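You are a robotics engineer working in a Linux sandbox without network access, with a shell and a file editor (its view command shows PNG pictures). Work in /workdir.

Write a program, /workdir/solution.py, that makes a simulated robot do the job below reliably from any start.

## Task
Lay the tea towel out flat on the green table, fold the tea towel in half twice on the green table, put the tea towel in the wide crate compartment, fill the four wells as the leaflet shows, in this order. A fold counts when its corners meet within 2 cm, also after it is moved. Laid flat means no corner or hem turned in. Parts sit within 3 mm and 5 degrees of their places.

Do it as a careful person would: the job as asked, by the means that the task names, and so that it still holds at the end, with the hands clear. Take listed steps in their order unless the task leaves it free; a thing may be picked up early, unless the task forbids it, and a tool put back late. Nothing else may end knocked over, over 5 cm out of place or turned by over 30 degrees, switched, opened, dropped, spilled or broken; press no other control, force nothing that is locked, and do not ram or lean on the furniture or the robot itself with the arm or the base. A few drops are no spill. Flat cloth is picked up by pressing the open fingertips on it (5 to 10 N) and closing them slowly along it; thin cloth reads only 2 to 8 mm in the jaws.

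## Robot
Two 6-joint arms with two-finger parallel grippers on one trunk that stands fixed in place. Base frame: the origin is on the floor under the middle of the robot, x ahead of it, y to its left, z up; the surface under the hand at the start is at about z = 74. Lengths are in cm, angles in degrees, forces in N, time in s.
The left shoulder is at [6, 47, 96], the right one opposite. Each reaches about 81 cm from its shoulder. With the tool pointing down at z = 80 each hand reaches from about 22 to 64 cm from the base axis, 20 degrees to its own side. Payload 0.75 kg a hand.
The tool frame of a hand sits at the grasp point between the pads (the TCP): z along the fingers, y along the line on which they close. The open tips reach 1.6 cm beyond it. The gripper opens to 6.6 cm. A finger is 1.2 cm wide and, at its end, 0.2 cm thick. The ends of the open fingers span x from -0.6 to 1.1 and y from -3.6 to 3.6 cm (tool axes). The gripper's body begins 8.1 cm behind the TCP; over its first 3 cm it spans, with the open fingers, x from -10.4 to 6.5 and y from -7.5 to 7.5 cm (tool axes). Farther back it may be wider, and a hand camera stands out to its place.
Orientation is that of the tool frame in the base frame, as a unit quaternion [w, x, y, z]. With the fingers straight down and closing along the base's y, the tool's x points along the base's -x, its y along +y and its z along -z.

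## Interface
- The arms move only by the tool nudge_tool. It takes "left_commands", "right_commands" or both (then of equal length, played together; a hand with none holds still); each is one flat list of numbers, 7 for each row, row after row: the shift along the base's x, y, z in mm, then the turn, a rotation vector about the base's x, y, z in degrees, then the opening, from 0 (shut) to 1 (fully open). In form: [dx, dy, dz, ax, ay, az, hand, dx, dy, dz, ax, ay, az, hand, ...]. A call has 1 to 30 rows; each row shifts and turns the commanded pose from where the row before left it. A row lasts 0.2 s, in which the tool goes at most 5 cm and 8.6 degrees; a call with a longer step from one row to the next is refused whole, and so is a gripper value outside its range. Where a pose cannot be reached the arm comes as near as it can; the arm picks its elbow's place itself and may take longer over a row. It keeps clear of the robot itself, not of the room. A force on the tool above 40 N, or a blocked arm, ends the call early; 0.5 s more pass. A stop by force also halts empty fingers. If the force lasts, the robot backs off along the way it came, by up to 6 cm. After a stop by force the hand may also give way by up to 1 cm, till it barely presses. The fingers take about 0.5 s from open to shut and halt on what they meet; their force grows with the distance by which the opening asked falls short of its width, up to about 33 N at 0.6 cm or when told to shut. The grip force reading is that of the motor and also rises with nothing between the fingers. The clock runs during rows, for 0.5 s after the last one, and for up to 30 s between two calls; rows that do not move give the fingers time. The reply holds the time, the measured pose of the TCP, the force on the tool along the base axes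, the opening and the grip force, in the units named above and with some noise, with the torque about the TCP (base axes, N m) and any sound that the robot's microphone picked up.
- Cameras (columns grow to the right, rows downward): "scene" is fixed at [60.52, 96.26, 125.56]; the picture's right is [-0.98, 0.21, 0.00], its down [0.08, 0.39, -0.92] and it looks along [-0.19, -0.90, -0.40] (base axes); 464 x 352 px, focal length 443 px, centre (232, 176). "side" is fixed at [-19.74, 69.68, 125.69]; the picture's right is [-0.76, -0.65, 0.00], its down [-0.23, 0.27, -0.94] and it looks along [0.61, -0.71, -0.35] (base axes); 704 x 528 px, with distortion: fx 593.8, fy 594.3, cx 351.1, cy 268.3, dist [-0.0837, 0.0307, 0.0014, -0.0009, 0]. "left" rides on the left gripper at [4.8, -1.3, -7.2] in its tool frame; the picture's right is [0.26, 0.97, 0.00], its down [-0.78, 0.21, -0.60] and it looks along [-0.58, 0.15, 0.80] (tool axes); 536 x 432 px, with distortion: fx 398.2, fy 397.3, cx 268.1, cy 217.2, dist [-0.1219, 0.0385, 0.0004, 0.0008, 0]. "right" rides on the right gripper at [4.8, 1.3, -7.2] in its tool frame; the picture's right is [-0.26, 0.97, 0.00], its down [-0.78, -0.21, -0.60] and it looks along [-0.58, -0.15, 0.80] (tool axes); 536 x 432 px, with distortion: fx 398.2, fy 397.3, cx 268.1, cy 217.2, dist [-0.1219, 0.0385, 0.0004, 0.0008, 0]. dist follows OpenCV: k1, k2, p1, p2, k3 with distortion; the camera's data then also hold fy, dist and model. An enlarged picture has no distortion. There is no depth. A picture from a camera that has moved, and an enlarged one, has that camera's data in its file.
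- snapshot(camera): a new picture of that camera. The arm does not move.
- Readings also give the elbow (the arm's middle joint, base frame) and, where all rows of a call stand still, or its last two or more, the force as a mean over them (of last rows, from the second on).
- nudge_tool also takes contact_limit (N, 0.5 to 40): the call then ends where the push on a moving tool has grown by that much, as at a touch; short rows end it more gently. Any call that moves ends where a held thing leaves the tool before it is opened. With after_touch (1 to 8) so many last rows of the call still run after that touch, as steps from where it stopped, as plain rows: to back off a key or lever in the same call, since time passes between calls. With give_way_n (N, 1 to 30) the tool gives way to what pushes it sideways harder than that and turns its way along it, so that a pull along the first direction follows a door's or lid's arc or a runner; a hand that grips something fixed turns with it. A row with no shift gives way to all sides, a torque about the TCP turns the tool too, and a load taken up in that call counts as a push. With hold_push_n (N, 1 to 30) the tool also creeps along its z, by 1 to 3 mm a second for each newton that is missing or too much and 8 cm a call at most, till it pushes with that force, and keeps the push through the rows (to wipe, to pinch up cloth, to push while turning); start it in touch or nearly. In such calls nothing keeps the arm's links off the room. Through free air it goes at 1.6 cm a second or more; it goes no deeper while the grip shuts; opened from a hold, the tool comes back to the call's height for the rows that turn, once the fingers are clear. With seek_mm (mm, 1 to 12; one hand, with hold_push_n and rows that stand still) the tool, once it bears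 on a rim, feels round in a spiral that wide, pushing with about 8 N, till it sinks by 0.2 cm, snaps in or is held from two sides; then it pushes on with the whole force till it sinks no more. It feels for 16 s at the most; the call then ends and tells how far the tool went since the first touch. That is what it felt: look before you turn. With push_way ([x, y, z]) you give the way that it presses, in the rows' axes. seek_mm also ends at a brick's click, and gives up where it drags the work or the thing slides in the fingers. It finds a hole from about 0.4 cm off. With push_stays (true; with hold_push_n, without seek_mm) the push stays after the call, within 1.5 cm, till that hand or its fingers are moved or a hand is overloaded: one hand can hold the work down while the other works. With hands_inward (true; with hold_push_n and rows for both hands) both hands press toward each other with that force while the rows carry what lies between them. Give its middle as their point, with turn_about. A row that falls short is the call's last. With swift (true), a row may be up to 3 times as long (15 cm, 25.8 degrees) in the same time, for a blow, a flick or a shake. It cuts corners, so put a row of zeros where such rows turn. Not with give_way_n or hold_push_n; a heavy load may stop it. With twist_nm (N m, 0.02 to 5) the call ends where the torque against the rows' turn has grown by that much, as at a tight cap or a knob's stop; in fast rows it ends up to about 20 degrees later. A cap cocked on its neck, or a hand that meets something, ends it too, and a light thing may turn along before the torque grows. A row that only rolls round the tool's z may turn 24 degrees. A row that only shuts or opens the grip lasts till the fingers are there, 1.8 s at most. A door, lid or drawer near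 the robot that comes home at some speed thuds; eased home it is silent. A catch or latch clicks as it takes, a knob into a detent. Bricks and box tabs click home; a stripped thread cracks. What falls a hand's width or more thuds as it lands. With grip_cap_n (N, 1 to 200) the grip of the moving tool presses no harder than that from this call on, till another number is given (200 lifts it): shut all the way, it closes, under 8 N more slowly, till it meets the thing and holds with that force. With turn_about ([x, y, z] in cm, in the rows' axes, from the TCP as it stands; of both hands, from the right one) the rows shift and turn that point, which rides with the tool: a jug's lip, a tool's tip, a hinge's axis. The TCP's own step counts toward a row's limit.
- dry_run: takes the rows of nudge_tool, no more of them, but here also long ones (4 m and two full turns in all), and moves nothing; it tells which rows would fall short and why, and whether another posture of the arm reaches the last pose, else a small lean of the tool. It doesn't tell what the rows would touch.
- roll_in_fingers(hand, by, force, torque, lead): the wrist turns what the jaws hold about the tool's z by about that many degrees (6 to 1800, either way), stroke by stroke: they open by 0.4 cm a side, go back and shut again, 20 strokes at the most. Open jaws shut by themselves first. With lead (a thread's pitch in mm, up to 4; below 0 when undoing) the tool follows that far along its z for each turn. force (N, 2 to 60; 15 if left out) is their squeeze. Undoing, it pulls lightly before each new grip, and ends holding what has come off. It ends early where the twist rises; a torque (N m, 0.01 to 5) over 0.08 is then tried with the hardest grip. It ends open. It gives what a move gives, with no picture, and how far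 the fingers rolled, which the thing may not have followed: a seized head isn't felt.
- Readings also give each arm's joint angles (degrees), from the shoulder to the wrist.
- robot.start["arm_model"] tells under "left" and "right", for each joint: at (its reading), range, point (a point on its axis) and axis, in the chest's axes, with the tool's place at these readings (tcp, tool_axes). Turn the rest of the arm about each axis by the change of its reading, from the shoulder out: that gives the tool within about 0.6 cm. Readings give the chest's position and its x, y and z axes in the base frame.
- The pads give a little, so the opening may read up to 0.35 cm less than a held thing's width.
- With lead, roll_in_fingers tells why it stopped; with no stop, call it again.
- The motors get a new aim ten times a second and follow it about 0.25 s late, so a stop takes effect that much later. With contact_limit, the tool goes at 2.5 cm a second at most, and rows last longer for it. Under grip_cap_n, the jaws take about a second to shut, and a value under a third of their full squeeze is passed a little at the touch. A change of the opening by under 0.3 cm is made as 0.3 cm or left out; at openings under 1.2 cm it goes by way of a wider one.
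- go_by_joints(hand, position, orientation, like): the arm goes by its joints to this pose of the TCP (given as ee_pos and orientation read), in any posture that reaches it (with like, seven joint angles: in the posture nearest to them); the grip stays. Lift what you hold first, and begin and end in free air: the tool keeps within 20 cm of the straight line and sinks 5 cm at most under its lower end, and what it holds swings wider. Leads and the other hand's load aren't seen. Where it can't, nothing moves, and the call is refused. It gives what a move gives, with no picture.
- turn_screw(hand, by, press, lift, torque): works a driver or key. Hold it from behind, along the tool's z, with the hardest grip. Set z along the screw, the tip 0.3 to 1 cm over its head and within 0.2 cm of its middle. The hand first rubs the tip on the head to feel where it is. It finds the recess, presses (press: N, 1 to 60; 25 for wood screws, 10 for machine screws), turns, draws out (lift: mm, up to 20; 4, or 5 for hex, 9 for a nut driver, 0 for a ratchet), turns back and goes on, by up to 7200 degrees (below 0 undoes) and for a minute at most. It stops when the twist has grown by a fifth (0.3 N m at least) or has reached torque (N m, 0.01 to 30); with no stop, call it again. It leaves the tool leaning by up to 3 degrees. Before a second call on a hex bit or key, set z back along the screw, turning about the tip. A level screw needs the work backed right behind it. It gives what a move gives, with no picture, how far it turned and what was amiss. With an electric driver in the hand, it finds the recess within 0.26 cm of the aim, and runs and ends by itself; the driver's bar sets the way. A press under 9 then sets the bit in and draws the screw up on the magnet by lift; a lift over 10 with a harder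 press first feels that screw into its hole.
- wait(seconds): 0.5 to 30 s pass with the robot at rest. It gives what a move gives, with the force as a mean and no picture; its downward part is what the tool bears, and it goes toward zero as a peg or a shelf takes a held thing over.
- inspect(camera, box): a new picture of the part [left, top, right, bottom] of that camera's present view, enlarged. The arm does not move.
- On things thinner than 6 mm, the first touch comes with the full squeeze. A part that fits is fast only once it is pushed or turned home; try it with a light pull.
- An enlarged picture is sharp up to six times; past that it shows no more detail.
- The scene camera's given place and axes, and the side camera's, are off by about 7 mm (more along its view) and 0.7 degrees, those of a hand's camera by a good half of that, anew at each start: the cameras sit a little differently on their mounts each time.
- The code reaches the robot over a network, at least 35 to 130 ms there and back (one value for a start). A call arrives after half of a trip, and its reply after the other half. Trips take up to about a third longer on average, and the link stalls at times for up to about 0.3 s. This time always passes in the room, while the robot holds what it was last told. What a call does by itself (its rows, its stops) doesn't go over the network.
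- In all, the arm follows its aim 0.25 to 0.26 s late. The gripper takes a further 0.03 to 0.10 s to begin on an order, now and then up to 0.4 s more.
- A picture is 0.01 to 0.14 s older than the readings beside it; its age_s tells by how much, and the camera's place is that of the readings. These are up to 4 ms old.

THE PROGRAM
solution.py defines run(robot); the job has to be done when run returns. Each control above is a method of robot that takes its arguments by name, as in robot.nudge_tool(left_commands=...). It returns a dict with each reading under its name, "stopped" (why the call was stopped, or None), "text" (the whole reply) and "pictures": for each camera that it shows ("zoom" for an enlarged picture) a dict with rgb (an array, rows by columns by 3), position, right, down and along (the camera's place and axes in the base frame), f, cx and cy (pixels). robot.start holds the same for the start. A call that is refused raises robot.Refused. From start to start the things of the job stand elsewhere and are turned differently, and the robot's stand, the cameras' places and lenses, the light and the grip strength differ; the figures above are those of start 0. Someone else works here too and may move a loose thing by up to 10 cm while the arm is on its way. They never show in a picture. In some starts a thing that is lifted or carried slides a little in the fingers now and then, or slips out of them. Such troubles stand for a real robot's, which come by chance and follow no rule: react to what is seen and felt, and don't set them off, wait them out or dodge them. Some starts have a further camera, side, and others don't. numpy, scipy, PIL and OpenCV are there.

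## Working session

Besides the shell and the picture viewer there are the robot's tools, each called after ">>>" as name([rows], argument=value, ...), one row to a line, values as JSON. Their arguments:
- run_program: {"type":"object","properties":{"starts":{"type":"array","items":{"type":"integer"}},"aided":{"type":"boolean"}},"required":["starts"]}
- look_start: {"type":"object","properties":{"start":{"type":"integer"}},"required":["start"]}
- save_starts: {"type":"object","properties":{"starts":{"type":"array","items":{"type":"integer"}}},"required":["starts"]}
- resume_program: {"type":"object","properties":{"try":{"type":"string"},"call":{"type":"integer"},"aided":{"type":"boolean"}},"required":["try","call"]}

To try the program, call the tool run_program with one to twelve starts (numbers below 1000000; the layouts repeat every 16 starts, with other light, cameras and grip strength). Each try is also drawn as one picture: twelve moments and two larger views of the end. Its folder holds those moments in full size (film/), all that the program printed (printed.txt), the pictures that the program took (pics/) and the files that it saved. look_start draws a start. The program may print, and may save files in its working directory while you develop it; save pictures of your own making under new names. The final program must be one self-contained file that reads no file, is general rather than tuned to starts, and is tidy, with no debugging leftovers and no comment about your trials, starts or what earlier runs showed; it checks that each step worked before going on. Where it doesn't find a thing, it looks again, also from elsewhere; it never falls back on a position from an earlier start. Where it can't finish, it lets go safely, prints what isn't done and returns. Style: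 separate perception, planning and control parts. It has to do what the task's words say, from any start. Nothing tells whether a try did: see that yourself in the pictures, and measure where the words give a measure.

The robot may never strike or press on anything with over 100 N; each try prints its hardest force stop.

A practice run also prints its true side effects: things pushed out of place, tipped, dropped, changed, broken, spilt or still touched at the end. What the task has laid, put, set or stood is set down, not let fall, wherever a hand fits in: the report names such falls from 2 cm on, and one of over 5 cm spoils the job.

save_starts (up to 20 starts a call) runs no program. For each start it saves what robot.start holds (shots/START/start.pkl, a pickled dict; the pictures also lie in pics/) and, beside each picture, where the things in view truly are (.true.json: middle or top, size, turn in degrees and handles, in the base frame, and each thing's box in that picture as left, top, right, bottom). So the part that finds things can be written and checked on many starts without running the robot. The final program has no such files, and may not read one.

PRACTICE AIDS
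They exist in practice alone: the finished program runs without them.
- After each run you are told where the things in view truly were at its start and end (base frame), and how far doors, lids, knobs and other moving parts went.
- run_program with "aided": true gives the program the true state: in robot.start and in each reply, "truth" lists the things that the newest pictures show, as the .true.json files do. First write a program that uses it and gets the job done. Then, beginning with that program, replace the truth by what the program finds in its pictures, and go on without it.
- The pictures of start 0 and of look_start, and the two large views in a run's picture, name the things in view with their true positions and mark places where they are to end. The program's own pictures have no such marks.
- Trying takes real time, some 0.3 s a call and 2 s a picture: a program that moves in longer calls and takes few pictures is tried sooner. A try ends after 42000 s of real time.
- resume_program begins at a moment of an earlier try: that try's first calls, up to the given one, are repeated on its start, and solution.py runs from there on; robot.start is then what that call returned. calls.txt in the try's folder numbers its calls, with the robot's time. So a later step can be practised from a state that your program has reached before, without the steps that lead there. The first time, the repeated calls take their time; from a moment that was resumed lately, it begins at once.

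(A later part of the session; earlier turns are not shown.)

```bash
cd /workdir; cat src/g_rig.py dev/devkit.py
```

```text
# ======================================================================================
# Control
# ======================================================================================

class Rig:
    """Moves the hands to true poses, making up for joint errors, sag and friction."""

    ROW_TIME = 0.2

    def __init__(self, robot):
        self.robot = robot
        self.reading = robot.start
        self.arms = {h: Arm(h, robot.start) for h in HANDS}
        self.blocks = [STAND]
        self.width = {h: JAW_SPAN for h in HANDS}
        self.push = {h: 0.0 for h in HANDS}
        self.goal, self.aim, self.drag, self.pivot, self.unsure = {}, {}, {}, {}, {}
        for hand in HANDS:
            self.drag[hand] = np.zeros(6)
            self.resync(hand)

    # ---- readings

    def read_joints(self, hand):
        return np.array(self.reading[hand + "_joint angles"], float)[Arm.JOINTS]

    def joints(self, hand):
        q = self.read_joints(hand)
        return q + self.arms[hand].offset(q)

    def pose(self, hand):
        return self.arms[hand].forward(self.joints(hand))

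    def opening(self, hand):
        return self.reading[hand + "_opening"]

    def force(self, hand):
        return np.array(self.reading[hand + "_force"], float)

    def look(self, hand):
        picture = self.robot.snapshot(camera=hand)["pictures"][hand]
        return View(picture, self.arms[hand], self.read_joints(hand), self.opening(hand))

    # ---- moving

    def aim_for(self, hand, q):
        """The pose to ask for so that the joints come to rest at the true angles q."""
        arm = self.arms[hand]
        return arm.forward(q - arm.offset(q) - arm.rest_error(q, self.drag[hand], self.push[hand]))

    def resync(self, hand):
        """Take the motors' aim anew from where the hand rests."""
        self.goal[hand] = self.pivot[hand] = self.joints(hand)
        self.aim[hand] = self.aim_for(hand, self.goal[hand])
        self.unsure[hand] = False

    def target(self, hand):
        """The true pose that the hand was last sent to."""
        return self.arms[hand].forward(self.goal[hand])

    def next_row(self, hand, q, width, push):
        """The row that takes the hand on to the joint angles q."""
        self.push[hand] = push
        moved = q - self.pivot[hand]
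        self.drag[hand] = np.where(abs(moved) > 0.2, np.sign(moved), self.drag[hand])
        self.pivot[hand] = np.where(moved * self.drag[hand] > 0, q, self.pivot[hand])
        before, after = self.aim[hand], self.aim_for(hand, q)
        after = blend(before, after, 1 / max(1.0, pose_gap(before, after, 4.9, 8.4)))
        self.goal[hand], self.aim[hand], self.width[hand] = q, after, width
        return [*(after.p - before.p) * 10, *turn_vector(after.R @ before.R.T), min(1.0, width / JAW_SPAN)]

    def play(self, tracks, widths=None, pushes=None, **options):
        """Run rows of joint angles, jaw widths and downward pushes per hand; False if cut short."""
        count = max(len(track) for track in tracks.values())
        for first in range(0, count, 30):
            commands = {}
            for hand, track in tracks.items():
                columns = track, (widths or {}).get(hand, [self.width[hand]]), (pushes or {}).get(hand, [0.0])
                rows = [self.next_row(hand, *(column[min(i, len(column) - 1)] for column in columns))
                        for i in range(first, min(first + 30, count))]
                commands[hand + "_commands"] = [float(x) for row in rows for x in row]
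            self.reading = self.robot.nudge_tool(**commands, **options)
            if self.reading["stopped"] or "out of reach" in self.reading["text"]:
                for hand in tracks:
                    self.resync(hand)
                    self.unsure[hand] = True
                return False
        return True

    def track(self, hand, poses, counts, by_joints=False):
        """Joint angles row by row, from the hand's goal through the poses."""
        arm, track = self.arms[hand], []
        q, pose = self.goal[hand], self.target(hand)
        for goal, count in zip(poses, counts):
            end = arm.inverse(goal, -6)
            for share in np.arange(1, count + 1) / count:
                if by_joints and end is not None:
                    track.append(q + (end - q) * share)
                else:
                    track.append(arm.inverse(blend(pose, goal, share), -6))
            if any(step is None for step in track) or (by_joints and abs(end - q).max() > 200):
                raise Failure(f"the {hand} hand cannot reach {np.round(goal.p)}")
            q, pose = end, goal
        return track

    def follow(self, fine, speed, widths=None, ease=True, rest=0, **options):
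        """Run finely stepped joint tracks, the faster hand at speed cm/s."""
        step, rows = min(speed * self.ROW_TIME, 3.6), 1e-6
        for hand, joints in fine.items():
            poses = [self.arms[hand].forward(q) for q in joints]
            gaps = [pose_gap(a, b, step, min(6.5, 2 + 2 * step)) for a, b in zip(poses, poses[1:])]
            rows = np.maximum(rows, np.maximum(gaps, abs(np.diff(joints, axis=0)).max(1) / 11))
        clock = np.r_[0, np.cumsum(rows)]
        times = np.linspace(0, clock[-1], math.ceil(clock[-1]) + 1)
        times = np.r_[times[1:-1], times[-1] - times[1] * np.array([0.35, 0.08] * ease + [0] * (1 + rest))]
        tracks = {h: list(np.array([np.interp(times, clock, q) for q in joints.T]).T) for h, joints in fine.items()}
        return self.play(tracks, {h: [w] for h, w in (widths or {}).items()}, **options)

    def move(self, paths, speed=15.0, by_joints=False, **options):
        """Move the hands together through their poses (one or a list per hand)."""
        paths = {h: [p] if isinstance(p, Pose) else list(p) for h, p in paths.items()}
        counts = np.max([[1 + int(pose_gap(a, b, 1.5, 4)) for a, b in zip([self.target(h)] + poses, poses)]
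                         for h, poses in paths.items()], axis=0)
        fine = {h: np.array([self.goal[h]] + self.track(h, poses, counts, by_joints)) for h, poses in paths.items()}
        return self.follow(fine, speed, **options)

    def travel(self, goals, widths=None, speed=20.0, ease=True):
        """Take hands to poses by a free way; a hand that is in the way goes home."""
        ends = {h: self.arms[h].inverse(pose, -2) for h, pose in goals.items()}
        if any(q is None for q in ends.values()):
            raise Failure("a hand cannot reach its goal")
        stages = plan_travel(self.arms, self.goal, ends, self.blocks)
        for stage in stages:
            last = stage is stages[-1]
            if not self.follow(stage, speed, widths, ease and last) and not last:
                raise Failure("a hand was stopped on its way")

    def settle(self, hands, tolerance=0.15, tries=3):
        """Correct what the hands, in free air, are still off their goals."""
        for _ in range(tries):
            goals = {h: self.goal[h] for h in hands if norm(self.pose(h).p - self.target(h).p) > tolerance}
            if not goals:
                return
            for hand in goals:
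                self.resync(hand)
            self.play({h: [q, q] for h, q in goals.items()})

    def jaws(self, widths, rows=2, goals=None, **options):
        """Open or shut the jaws evenly over so many rows, while the hands go on to goals."""
        goals = {h: (goals or {}).get(h, raised(self.target(h), 0.02)) for h in widths}
        tracks = {h: self.track(h, [goals[h]], [rows + 1]) for h in widths}
        ramps = {h: np.linspace(self.width[h], w, rows + 1)[1:] for h, w in widths.items()}
        return self.play(tracks, ramps, **options)

    # ---- cloth

    def pinch(self, pinches, push=7.0, rows=6):
        """Press the fingertips down, shut them along the table and lift; returns the hands that hold."""
        z = TABLE_Z + 0.2
        self.travel({h: k.pose(k.width, z + 2.3) for h, k in pinches.items()},
                    {h: k.width for h, k in pinches.items()}, ease=False)
        self.move({h: k.pose(k.width, z + 1.2) for h, k in pinches.items()}, 8)
        self.settle(pinches, 0.2, 2)
        down = {h: k.pose(k.width, z) for h, k in pinches.items()}
        self.play({h: self.track(h, [pose, pose], [3, 3]) for h, pose in down.items()}, None,
                  {h: [0, 0, 0, push / 2, push] for h in down})
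        level = {h: z + np.clip(self.pose(h).p[2] - pose.p[2], -0.5, 0.8) for h, pose in down.items()}
        widths = {h: [*np.linspace(k.width, 0, rows + 1), 0, 0] for h, k in pinches.items()}
        tracks = {h: self.track(h, [k.pose(max(0.4, w), level[h]) for w in [k.width] + widths[h][:-1]], [1] * (rows + 3))
                  for h, k in pinches.items()}
        self.play(tracks, widths, {h: [push] for h in pinches})
        self.move({h: k.pose(0.4, z + 2.5) for h, k in pinches.items()}, 7, ease=False)
        return [h for h in pinches if self.holds_cloth(h)]

    def holds_cloth(self, hand):
        return self.opening(hand) > 0.07

    def carry(self, pinches, stations, speed=12.0, **options):
        """Take pinched cloth through stations, each of which gives per hand a point and a turn."""
        paths = {h: [k.carried(*station[h]) for station in stations] for h, k in pinches.items()}
        for hand, pinch in pinches.items():
            pinch.turn = stations[-1][hand][1]
        return self.move(paths, speed, by_joints=True, **options)

    def let_go(self, pinches, width=3.5, rise=5.0):
        """Open the outer fingers only, and rise."""
        outs = {h: at_height(along(heading(k.out) + k.turn), 0.0) for h, k in pinches.items()}
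        tips = {h: tip_of(self.target(h)) + outs[h] * (width / 2 - 0.2) for h in pinches}
        self.jaws({h: width for h in pinches}, 4, {h: k.carried(tips[h]) for h, k in pinches.items()})
        self.move({h: k.carried(tips[h] + UP * rise) for h, k in pinches.items()}, 10, ease=False)


# ---- development only
import pickle, time, os, sys, traceback
np.set_printoptions(precision=2, suppress=True, linewidth=200)
T0 = time.time(); np.set_printoptions(legacy='1.25')
class Tap:
    def __init__(s, robot):
        s.robot = robot; s.start = robot.start; s.Refused = robot.Refused; s.log = [('start', {}, robot.start)]
        s.truth = {t['name']: t for t in robot.start.get('truth', [])}; s.out = open('dev.txt', 'w'); s.t = robot.start.get('t', 0); s.n = 0
    def say(s, *a):
        print('[%d %.0fs %.0fr]' % (s.n, s.t, time.time() - T0), *a, file=s.out, flush=True)
    def __getattr__(s, name):
        def call(**kw):
            r = getattr(s.robot, name)(**kw); s.n += 1
            s.log.append((name, kw, r)); s.t = r.get('t', s.t)
            for t in r.get('truth', []): s.truth[t['name']] = t
            odd = [(k + ': ' + str(r[k]))[:130] for k in r if not k.startswith(('left_', 'right_', 'chest', 'left joints', 'right joints', 'stops so', 'stopped in')) and k not in ('t', 'text', 'pictures', 'truth', 'taken', 'head pan, tilt') and r[k] is not None]
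            if odd and name != 'inspect': s.say('NOTE', name, odd)
            return r
        return call
    def save(s):
        pickle.dump(s.log, open('log.pkl', 'wb'))
def report(g, tag=''):
    for h in HANDS:
        a, b = g.pose(h), g.target(h)
        g.robot.say(tag, h[0], a.p, 'err', a.p - b.p, turn_vector(a.R @ b.R.T).round(1), 'F', g.force(h), 'op', g.opening(h), g.reading[h + '_finger_force'])
def run(robot):
    tap = Tap(robot)
    try:
        main(tap)
    except Exception:
        print(traceback.format_exc()[-250:]); tap.say(traceback.format_exc())
    tap.save()
```

```bash
cd /workdir; cat dev/cl3.py dev/e12.py; cat dev/tools.py
```

```text
Corner=namedtuple('Corner','p a b')
def tw(g,tag):
    g.robot.snapshot(camera='scene'); T=g.robot.truth['tea towel']
    g.robot.say(tag,'open',T['lies_open'],'top',T['top_z'],T['own_corners']); return np.array(T['own_corners'])[:,:2]
def both(g,tag):
    if 'side' in g.robot.start['pictures']: g.robot.snapshot(camera='side')
    return tw(g,tag)
def corners(g): return np.array(g.robot.truth['tea towel']['own_corners'])[:,:2]
def rep(g,hands,tag):
    for h in hands:
        a,b=g.pose(h),g.target(h); g.robot.say(tag,h[0],'tip',tip_of(a),'err',tip_of(a)-tip_of(b),'op',g.opening(h))
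def corner_pinch(g,h,c,want,k=0,swings=range(-45,46,15),inner=3.4,sweep=1.0):
    """c.a is the hem to hang from; want is the heading that it is to take"""
    m=unit(c.a+c.b); turn=wrap(want-heading(c.a)); opts=[]; side=np.sign(across(c.a)@c.b)
    for sw in swings:
        out=along(heading(-m)+sw*side); e=c.p+m*2.2+out*1.556/math.cos(math.radians(45-abs(sw))); i=inner+.4*k-.6*abs(sw)/45
        opts+=[(cost+.3*abs(sw),p) for cost,p in pinch_options(g.arms[h],e-out*i,out,i+1.4,g.blocks,turn,sweep=sweep)]
    if not opts: raise Failure('no pinch %s %s'%(h,c.p))
    p=min(opts,key=lambda o:o[0])[1]; p.corner=c; p.inset=np.array([(p.spot-c.p)@c.a,(p.spot-c.p)@c.b]); p.want=turn; return p
def sure(g,make,hands):
    G={}; todo=list(hands)
    for k in range(4):
        now={h:make(h,k) for h in todo}; held=g.pinch(now); G.update(now)
        g.robot.say('TRY',k,{h:(g.opening(h),round(now[h].width,1),now[h].pitch,now[h].sweep) for h in now})
        todo=[h for h in todo if h not in held]
        if not todo: return G
        [g.look(h) for h in todo]; tw(g,'retry')
    raise Failure('no grip')
def pair(mid,z,angle,span,turns): return {h:(at_height(mid+along(angle)*span/2*SIDE[h],z),turns[h]) for h in HANDS}
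def hoist(g,G,place,top,span):
    tips={h:tip_of(g.target(h)) for h in HANDS}; mid=(tips['left']+tips['right'])/2; d=(tips['left']-tips['right'])[:2]; a0=heading(d); s0=min(norm(d),span)
    return [pair(mid[:2]+(place-mid[:2])*t**2,mid[2]+(top-mid[2])*min(1,t*1.3),a0+wrap(90-a0)*t,s0+(span-s0)*t,{h:G[h].turn+(G[h].want-G[h].turn)*t for h in G}) for t in np.linspace(0,1,11)[1:]]
def look_over(g,tag,at,dist=40,gap=11):
    g.travel({h:viewing_pose(h,(at[0],at[1]+SIDE[h]*gap,74),dist,tool_axes(-SIDE[h]*25,-4)) for h in HANDS},{h:6.6 for h in HANDS})
    [g.look(h) for h in HANDS]; return tw(g,tag)
def flat_corner(C,i,j):
    k=(2*i-j)%4; a=unit(C[j]-C[i]); b=across(a)*np.sign(across(a)@(C[k]-C[i])); return Corner(C[i],a,b)
def hang_lay(g,G,y,long=45.,short=30.4,x1=29.5,drop=1.5):
    span=long-sum(k.inset[0] for k in G.values()); L=short-np.mean([k.inset[1] for k in G.values()]); top=74+L+2.5; x0=x1+L+5; T={h:G[h].want for h in G}
    g.carry(G,hoist(g,G,np.array([x0,y]),top,span),15,rest=3); tw(g,'hang')
    g.carry(G,[pair(np.array([x0-d,y]),74+z,90,span,T) for d,z in((8,L-2.5),(x0-x1-7,6),(x0-x1-1,drop+.5),(x0-x1,drop))],12); rep(g,G,'laid'); tw(g,'laid'); g.let_go(G)
def park(g,name,to):
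    t=g.robot.truth[name]; c=np.array(t['centre']); top=t['foot_top_z'][1]; arm=g.arms['left']; az=heading(c-arm.shoulder)
    yaw=az if 'tin' in name or 'bottle' in name else az+wrap(t['yaw']-az,180); z=top-(3.5 if 'bottle' in name else 1.8)
    for pitch in range(0,46,3):
        P=Pose(at_height(c,z),tool_axes(yaw,pitch)); Q=Pose(at_height(to,z+.1),tool_axes(heading(np.array(to)-arm.shoulder[:2]),pitch))
        if all(arm.inverse(raised(x,d),2) is not None for x in(P,Q) for d in(0,10)): break
    g.travel({'left':raised(P,8)},{'left':6.6 if 'tin' in name else 5.5},ease=False); g.move({'left':P}); g.jaws({'left':0},2,grip_cap_n=15)
    g.move({'left':[raised(P,9),raised(Q,9),Q]},by_joints=True); g.jaws({'left':6.6},grip_cap_n=200); g.move({'left':raised(Q,9)},ease=False)
def start_up(robot):
    g=Rig(robot); N=int(os.getcwd().split('start')[-1]); S=N%16
    for h in HANDS: g.arms[h].errors=np.array(CAL[N][h]); g.resync(h)
    g.blocks+=[Block((42,-34),0,(14,14.4),77.6),Block((73.5,-25),6,(9.7,21),100.5,.5)]
    g.travel({h:Pose(np.array([34,SIDE[h]*25,100.]),tool_axes(0)) for h in HANDS},ease=False)
    for n,to in {3:[('blue matchbox',(66,42)),('wax melt bar',(59,50)),('candle tin',(38,49))],5:[('blue matchbox',(66,38)),('wax melt bar',(48,50)),('small oil bottle',(36,50))]}[S]:
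        park(g,n,to)
        if n=='candle tin':
            g.travel({'left':viewing_pose('left',(44,38,74),40,tool_axes(0,-10))}); g.look('left')
            if norm(np.array(robot.truth[n]['centre'][:2])-to)>4: park(g,n,to)
    return g,S,(N//16)*2+(S==5)
def flatten(g,S,sweep,y=9.5,drop=1.5):
    outs={3:(65,-105),5:(62,-108)}[S]; tw(g,'parked')
    def make(h,k):
        o=outs[h=='right']; s=SIDE[h]; return corner_pinch(g,h,Corner(corners(g)[2 if s>0 else 3],along(o-135*s),along(o+135*s)),-90*s,k,sweep=sweep)
    G=sure(g,make,HANDS); T={h:G[h].want for h in G}
    g.carry(G,hoist(g,G,np.array([29.5,-2]),118.5,25),18,rest=3); tw(g,'hang')
    g.carry(G,[pair(np.array([29.5+d,-2]),z,90,25,T) for d,z in((8,113),(24,97.5))],14); g.jaws({'right':6.6})
    g.move({'right':[G['right'].carried(np.array([52,-26,100.])),viewing_pose('right',(30,4,74),34,tool_axes(70,12))]},20,True); g.look('right'); C=tw(g,'let go')
    def make(h,k):
        C=corners(g); b=unit(C[0]-C[1]); return corner_pinch(g,h,Corner(C[1],across(b),b),90,k,sweep=sweep)
    G['right']=sure(g,make,['right'])['right']; L=G['left']; L.inset=L.inset[::-1]; L.want+=90
    hang_lay(g,G,y,drop=drop); C=look_over(g,'lay2',(42,y))
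    if max(abs(norm(C-np.roll(C,1,0))-[45,30.3,45,30.3]))>1.6:
        G=sure(g,lambda h,k:corner_pinch(g,h,flat_corner(corners(g),*((2,1) if h=='left' else (1,2))),-90*SIDE[h],k,sweep=sweep),HANDS)
        hang_lay(g,G,y,drop=drop); look_over(g,'lay3',(42,y))
def fold1(g,swing,sweep,drop,y=9.5):
    G=sure(g,lambda h,k:corner_pinch(g,h,flat_corner(corners(g),*((2,1) if h=='left' else (1,2))),-90*SIDE[h],k,[swing],sweep=sweep),HANDS); tw(g,'gripped'); rep(g,G,'gripped')
    span=45.3-sum(k.inset[0] for k in G.values()); L=30.4-np.mean([k.inset[1] for k in G.values()]); R=L-15.2; T={h:G[h].want for h in G}; x0=27.5; g.robot.say('inset',[k.inset for k in G.values()])
    at=lambda d,z:pair(np.array([x0+d,y]),74+z,90,span,T)
    g.carry(G,hoist(g,G,np.array([36,y]),74+L+3,span)+[at(0,L+3)],14,rest=3); both(g,'hung')
    g.carry(G,[at(1,L+1.5),at(9,L-3),at(9+R+2,R-3)],10); C=tw(g,'flipped'); [g.look(h) for h in G]
    def aim(h,C):
        c=flat_corner(C,*((3,0) if h=='left' else (0,3))); return c.p+c.a*G[h].inset[0]+c.b*G[h].inset[1],c.b
    arc=lambda C,d,z:{h:(at_height(aim(h,C)[0]+aim(h,C)[1]*d,74+z),T[h]) for h in G}
    g.carry(G,[arc(C,R,.85*R),arc(C,.55*R,.72*R)],10); [g.look(h) for h in G]
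    g.carry(G,[arc(C,.28*R,.52*R)],10); [g.look(h) for h in G]; C=tw(g,'over')
    g.carry(G,[arc(C,.06*R,.25*R),arc(C,0,drop+.2)],7); rep(g,G,'down'); g.robot.say('aim',[aim(h,C)[0] for h in G]); tw(g,'held1')
    g.let_go(G,rise=9); [g.look(h) for h in G]; C=look_over(g,'FOLD1',(38,y),30,15); g.robot.say('GAP1',C[2]-C[3],C[1]-C[0])
def end_pinch(g,h,e,u,inner,layers,turn,sweep):
    opts=list(pinch_options(g.arms[h],e+u*inner,-u,min(6.4,inner+1.7),g.blocks,turn,layers=layers,sweep=sweep))
    if not opts: raise Failure('no end pinch %s'%e)
    p=min(opts,key=lambda o:o[0])[1]; p.inner=inner; return p
def fold2(g,side,brush,sweep,drop):
    h='right'
    def make(h,k):
        C=corners(g); R,Lf=(C[0]+C[1])/2,(C[2]+C[3])/2; u=unit(Lf-R); return end_pinch(g,h,R-across(u)*side,u,3.2+.3*k,2,0,sweep)
    g.travel({'left':HOME['left']},ease=False); G=sure(g,make,[h]); k=G[h]; g.look(h); tw(g,'gripped2'); turn=wrap(-90-heading(k.out)); L=45-k.inner; R=L-22.5; p=tip_of(g.target(h)); x=37.5; y0=-15.5
    at=lambda d,z:{h:(np.array([x,y0+d,74+z]),turn)}
    g.carry(G,[at(p[1]-y0+3,10),at(15,30),at(14,L+3),at(0,L+3)],14,rest=4); both(g,'hung2')
    g.carry(G,[at(1,L+1.5),at(brush,L-3),at(brush+R,R-3)],10); C=both(g,'flipped2'); g.look(h)
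    def arc(C,d,z):
        c=(C[2]+C[3])/2; u=unit(np.array([x-side,y0+brush+R])-c); return {h:(at_height(c-across(u)*side+u*(k.inner+d),74+z),turn+wrap(heading(u)-90))}
    g.carry(G,[arc(C,R,.85*R),arc(C,.55*R,.72*R)],10); g.look(h)
    g.carry(G,[arc(C,.28*R,.52*R)],10); g.look(h); C=tw(g,'over2')
    g.carry(G,[arc(C,.06*R,.25*R),arc(C,0,drop+.5)],7); rep(g,G,'down'); g.robot.say('aim',arc(C,0,0)[h]); tw(g,'held2')
    g.let_go(G,rise=9); g.look(h); C=tw(g,'FOLD2'); g.robot.say('GAP2',C-C.mean(0),round(norm(C[:,None]-C).max(),2))
    c=C.mean(0)+[7,8]
    g.travel({'left':viewing_pose('left',(*c,74),30,tool_axes(-50,10)),'right':HOME['right']},{h:6.6 for h in HANDS}); g.look('left')
    g.travel({'left':HOME['left'],'right':viewing_pose('right',(c[0]-3,c[1]-4,74),24,tool_axes(50,5))}); g.look('right')
def transfer(g,side,sweep,drop):
    h='right'; box=np.array([42,-30.5]); u=np.array([0,1.])
    def make(h,k):
        C=corners(g); return end_pinch(g,h,np.array([C[:,0].mean()+side,C[:,1].min()]),u,3.4+.3*k+min(1,np.ptp(C[:,1])),4,90,sweep)
    G=sure(g,make,[h]); k=G[h]; g.look(h); tw(g,'gripped3'); p=tip_of(g.target(h)); L=22.5-k.inner; a=box[0]-15; b=box[0]+11.6-k.inner; y=box[1]+side-7.6
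    at=lambda x,y,z,t=1:{h:(np.array([x,y,74.5+z]),90*t)}
    g.carry(G,[at(p[0],p[1]+2,8,0),at(p[0],p[1]+8,L+2,0),at(p[0],p[1]+6,L+6,.1),at((p[0]+a)/2,(p[1]+y)/2,L+6,.5),at(a,y,L+6)],10,rest=3); both(g,'hang3')
    g.carry(G,[at(a,y,L+2.5),at(a+(b-a)*.25,y,L-1),at(a+(b-a)*.75,y,8),at(b,y,3.5),at(b,y,drop)],8); both(g,'held3')
    g.let_go(G,2.8,10); C=tw(g,'MOVED'); g.robot.say('GAP3',C-C.mean(0),round(norm(C[:,None]-C).max(),2))
    g.travel({h:viewing_pose(h,(*box,74),32,tool_axes(20,-5))},{h:6.6}); g.look(h); both(g,'end')
def main(robot):
    g,S,K=start_up(robot); swing=(0,45)[K//2%2]; sweep=(1.,0.)[K%3==2]; drop=(.8,1.8)[(K+K//2)%2]; side=(7.6,5.5)[K//4%2]
    robot.say('variant',dict(swing=swing,sweep=sweep,drop=drop,side=side))
    flatten(g,S,sweep,drop=drop); robot.say('FLAT CALL',robot.n); fold1(g,swing,sweep,drop); robot.say('FOLD1 CALL',robot.n)
    fold2(g,side,9,sweep,drop); robot.say('FOLD2 CALL',robot.n); transfer(g,(7.6,5.5)[K%2],sweep,drop)
import pickle,json,glob,numpy as np,cv2
from PIL import Image
from scipy.spatial.transform import Rotation as Rot
def truth(s):
    seen={}
    for f in sorted(glob.glob(f'/workdir/shots/{s%16}/pics/*.true.json')):
        for t in json.load(open(f))['things']: seen[t['name']]=t
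    return seen
def start(s): return pickle.load(open(f'/workdir/shots/{s}/start.pkl','rb'))
def camR(p): return np.array([p['right'],p['down'],p['along']]).T
def proj(p,X,R=None,c=None):
    R=camR(p) if R is None else R; c=p['position'] if c is None else c
    Y=(np.asarray(X,float)-c)@R; x=Y[...,0]/Y[...,2]; y=Y[...,1]/Y[...,2]
    k1,k2,p1,p2,k3=p.get('dist',[0]*5); r2=x*x+y*y; k=1+k1*r2+k2*r2*r2
    return np.stack([p['f']*(x*k+2*p1*x*y+p2*(r2+2*x*x))+p['cx'],p.get('fy',p['f'])*(y*k+p1*(r2+2*y*y)+2*p2*x*y)+p['cy']],-1)
def shape(t):
    a,b,h=np.array(t['size'])/2; n=t['name']
    th=np.linspace(0,2*np.pi,48)
    if n=='candle tin': P=[(a*np.cos(u),a*np.sin(u),z) for u in th for z in(-h,h)]
    elif 'bottle' in n: P=[(r*np.cos(u),r*np.sin(u),z) for u in th for r,z in((a,-h),(a,1.0),(1.0,h))]
    else: P=[(x,y,z) for x in(-a,a) for y in(-b,b) for z in(-h,h)]
    return Rot.from_euler('z',t['yaw'],degrees=True).apply(P)+t['centre']
def sheet(ims,cols,out,scale=1):
    ims=[np.asarray(Image.open(i).convert('RGB')) if isinstance(i,str) else i for i in ims]
    ims=[np.dstack([i]*3) if i.ndim==2 else i for i in ims]
    if scale!=1: ims=[cv2.resize(i,None,fx=scale,fy=scale,interpolation=cv2.INTER_AREA if scale<1 else cv2.INTER_CUBIC) for i in ims]
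    h=max(i.shape[0] for i in ims); w=max(i.shape[1] for i in ims)
    W=np.zeros((h*((len(ims)+cols-1)//cols),w*cols,3),np.uint8)
    for k,i in enumerate(ims): W[(k//cols)*h:(k//cols)*h+i.shape[0],(k%cols)*w:(k%cols)*w+i.shape[1]]=i
    Image.fromarray(W).save('/workdir/view/'+out)
np.set_printoptions(precision=2,suppress=True,linewidth=220)
def load(run,core,cal=None):
    """views of a run, with the call number and the truth of the moment"""
    import os
    L=pickle.load(open(f'/workdir/runs/{run}/log.pkl','rb')); st=L[0][2]
    s=int(run.split('start')[1].split('_')[0])
    if 'arm_model' not in st: st=start(s%16)
    arms={h:core.Arm(h,st) for h in core.HANDS}
    f=f'/workdir/runs/{run}/cal.pkl'
    if not os.path.exists(f): f=f'/workdir/runs/005_start{s}/cal.pkl'
    for h,e in (cal or pickle.load(open(f,'rb'))).items(): arms[h].errors=e
    out=[]; last=L[0][2]; T={}
    for i,(n,kw,r) in enumerate(L):
        if 'left_ee_pos' in r: last=r
        T=dict(T,**{t['name']:t for t in r.get('truth',[])})
        if n=='snapshot' and kw['camera'] in core.HANDS:
            h=kw['camera']; v=core.View(r['pictures'][h],arms[h],np.array(last[h+'_joint angles'])[core.Arm.JOINTS],last[h+'_opening']); v.n=i; v.truth=T; out.append(v)
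    return arms,out
def rect(v,z,x0,x1,y0,y1,res=.2):
    X,Y=np.meshgrid(np.arange(x1,x0,-res),np.arange(y1,y0,-res),indexing='ij')
    u=v.project(np.dstack([X,Y,np.full_like(X,z)])).astype(np.float32)
    return cv2.remap(v.rgb,u[...,0],u[...,1],cv2.INTER_LINEAR)
```

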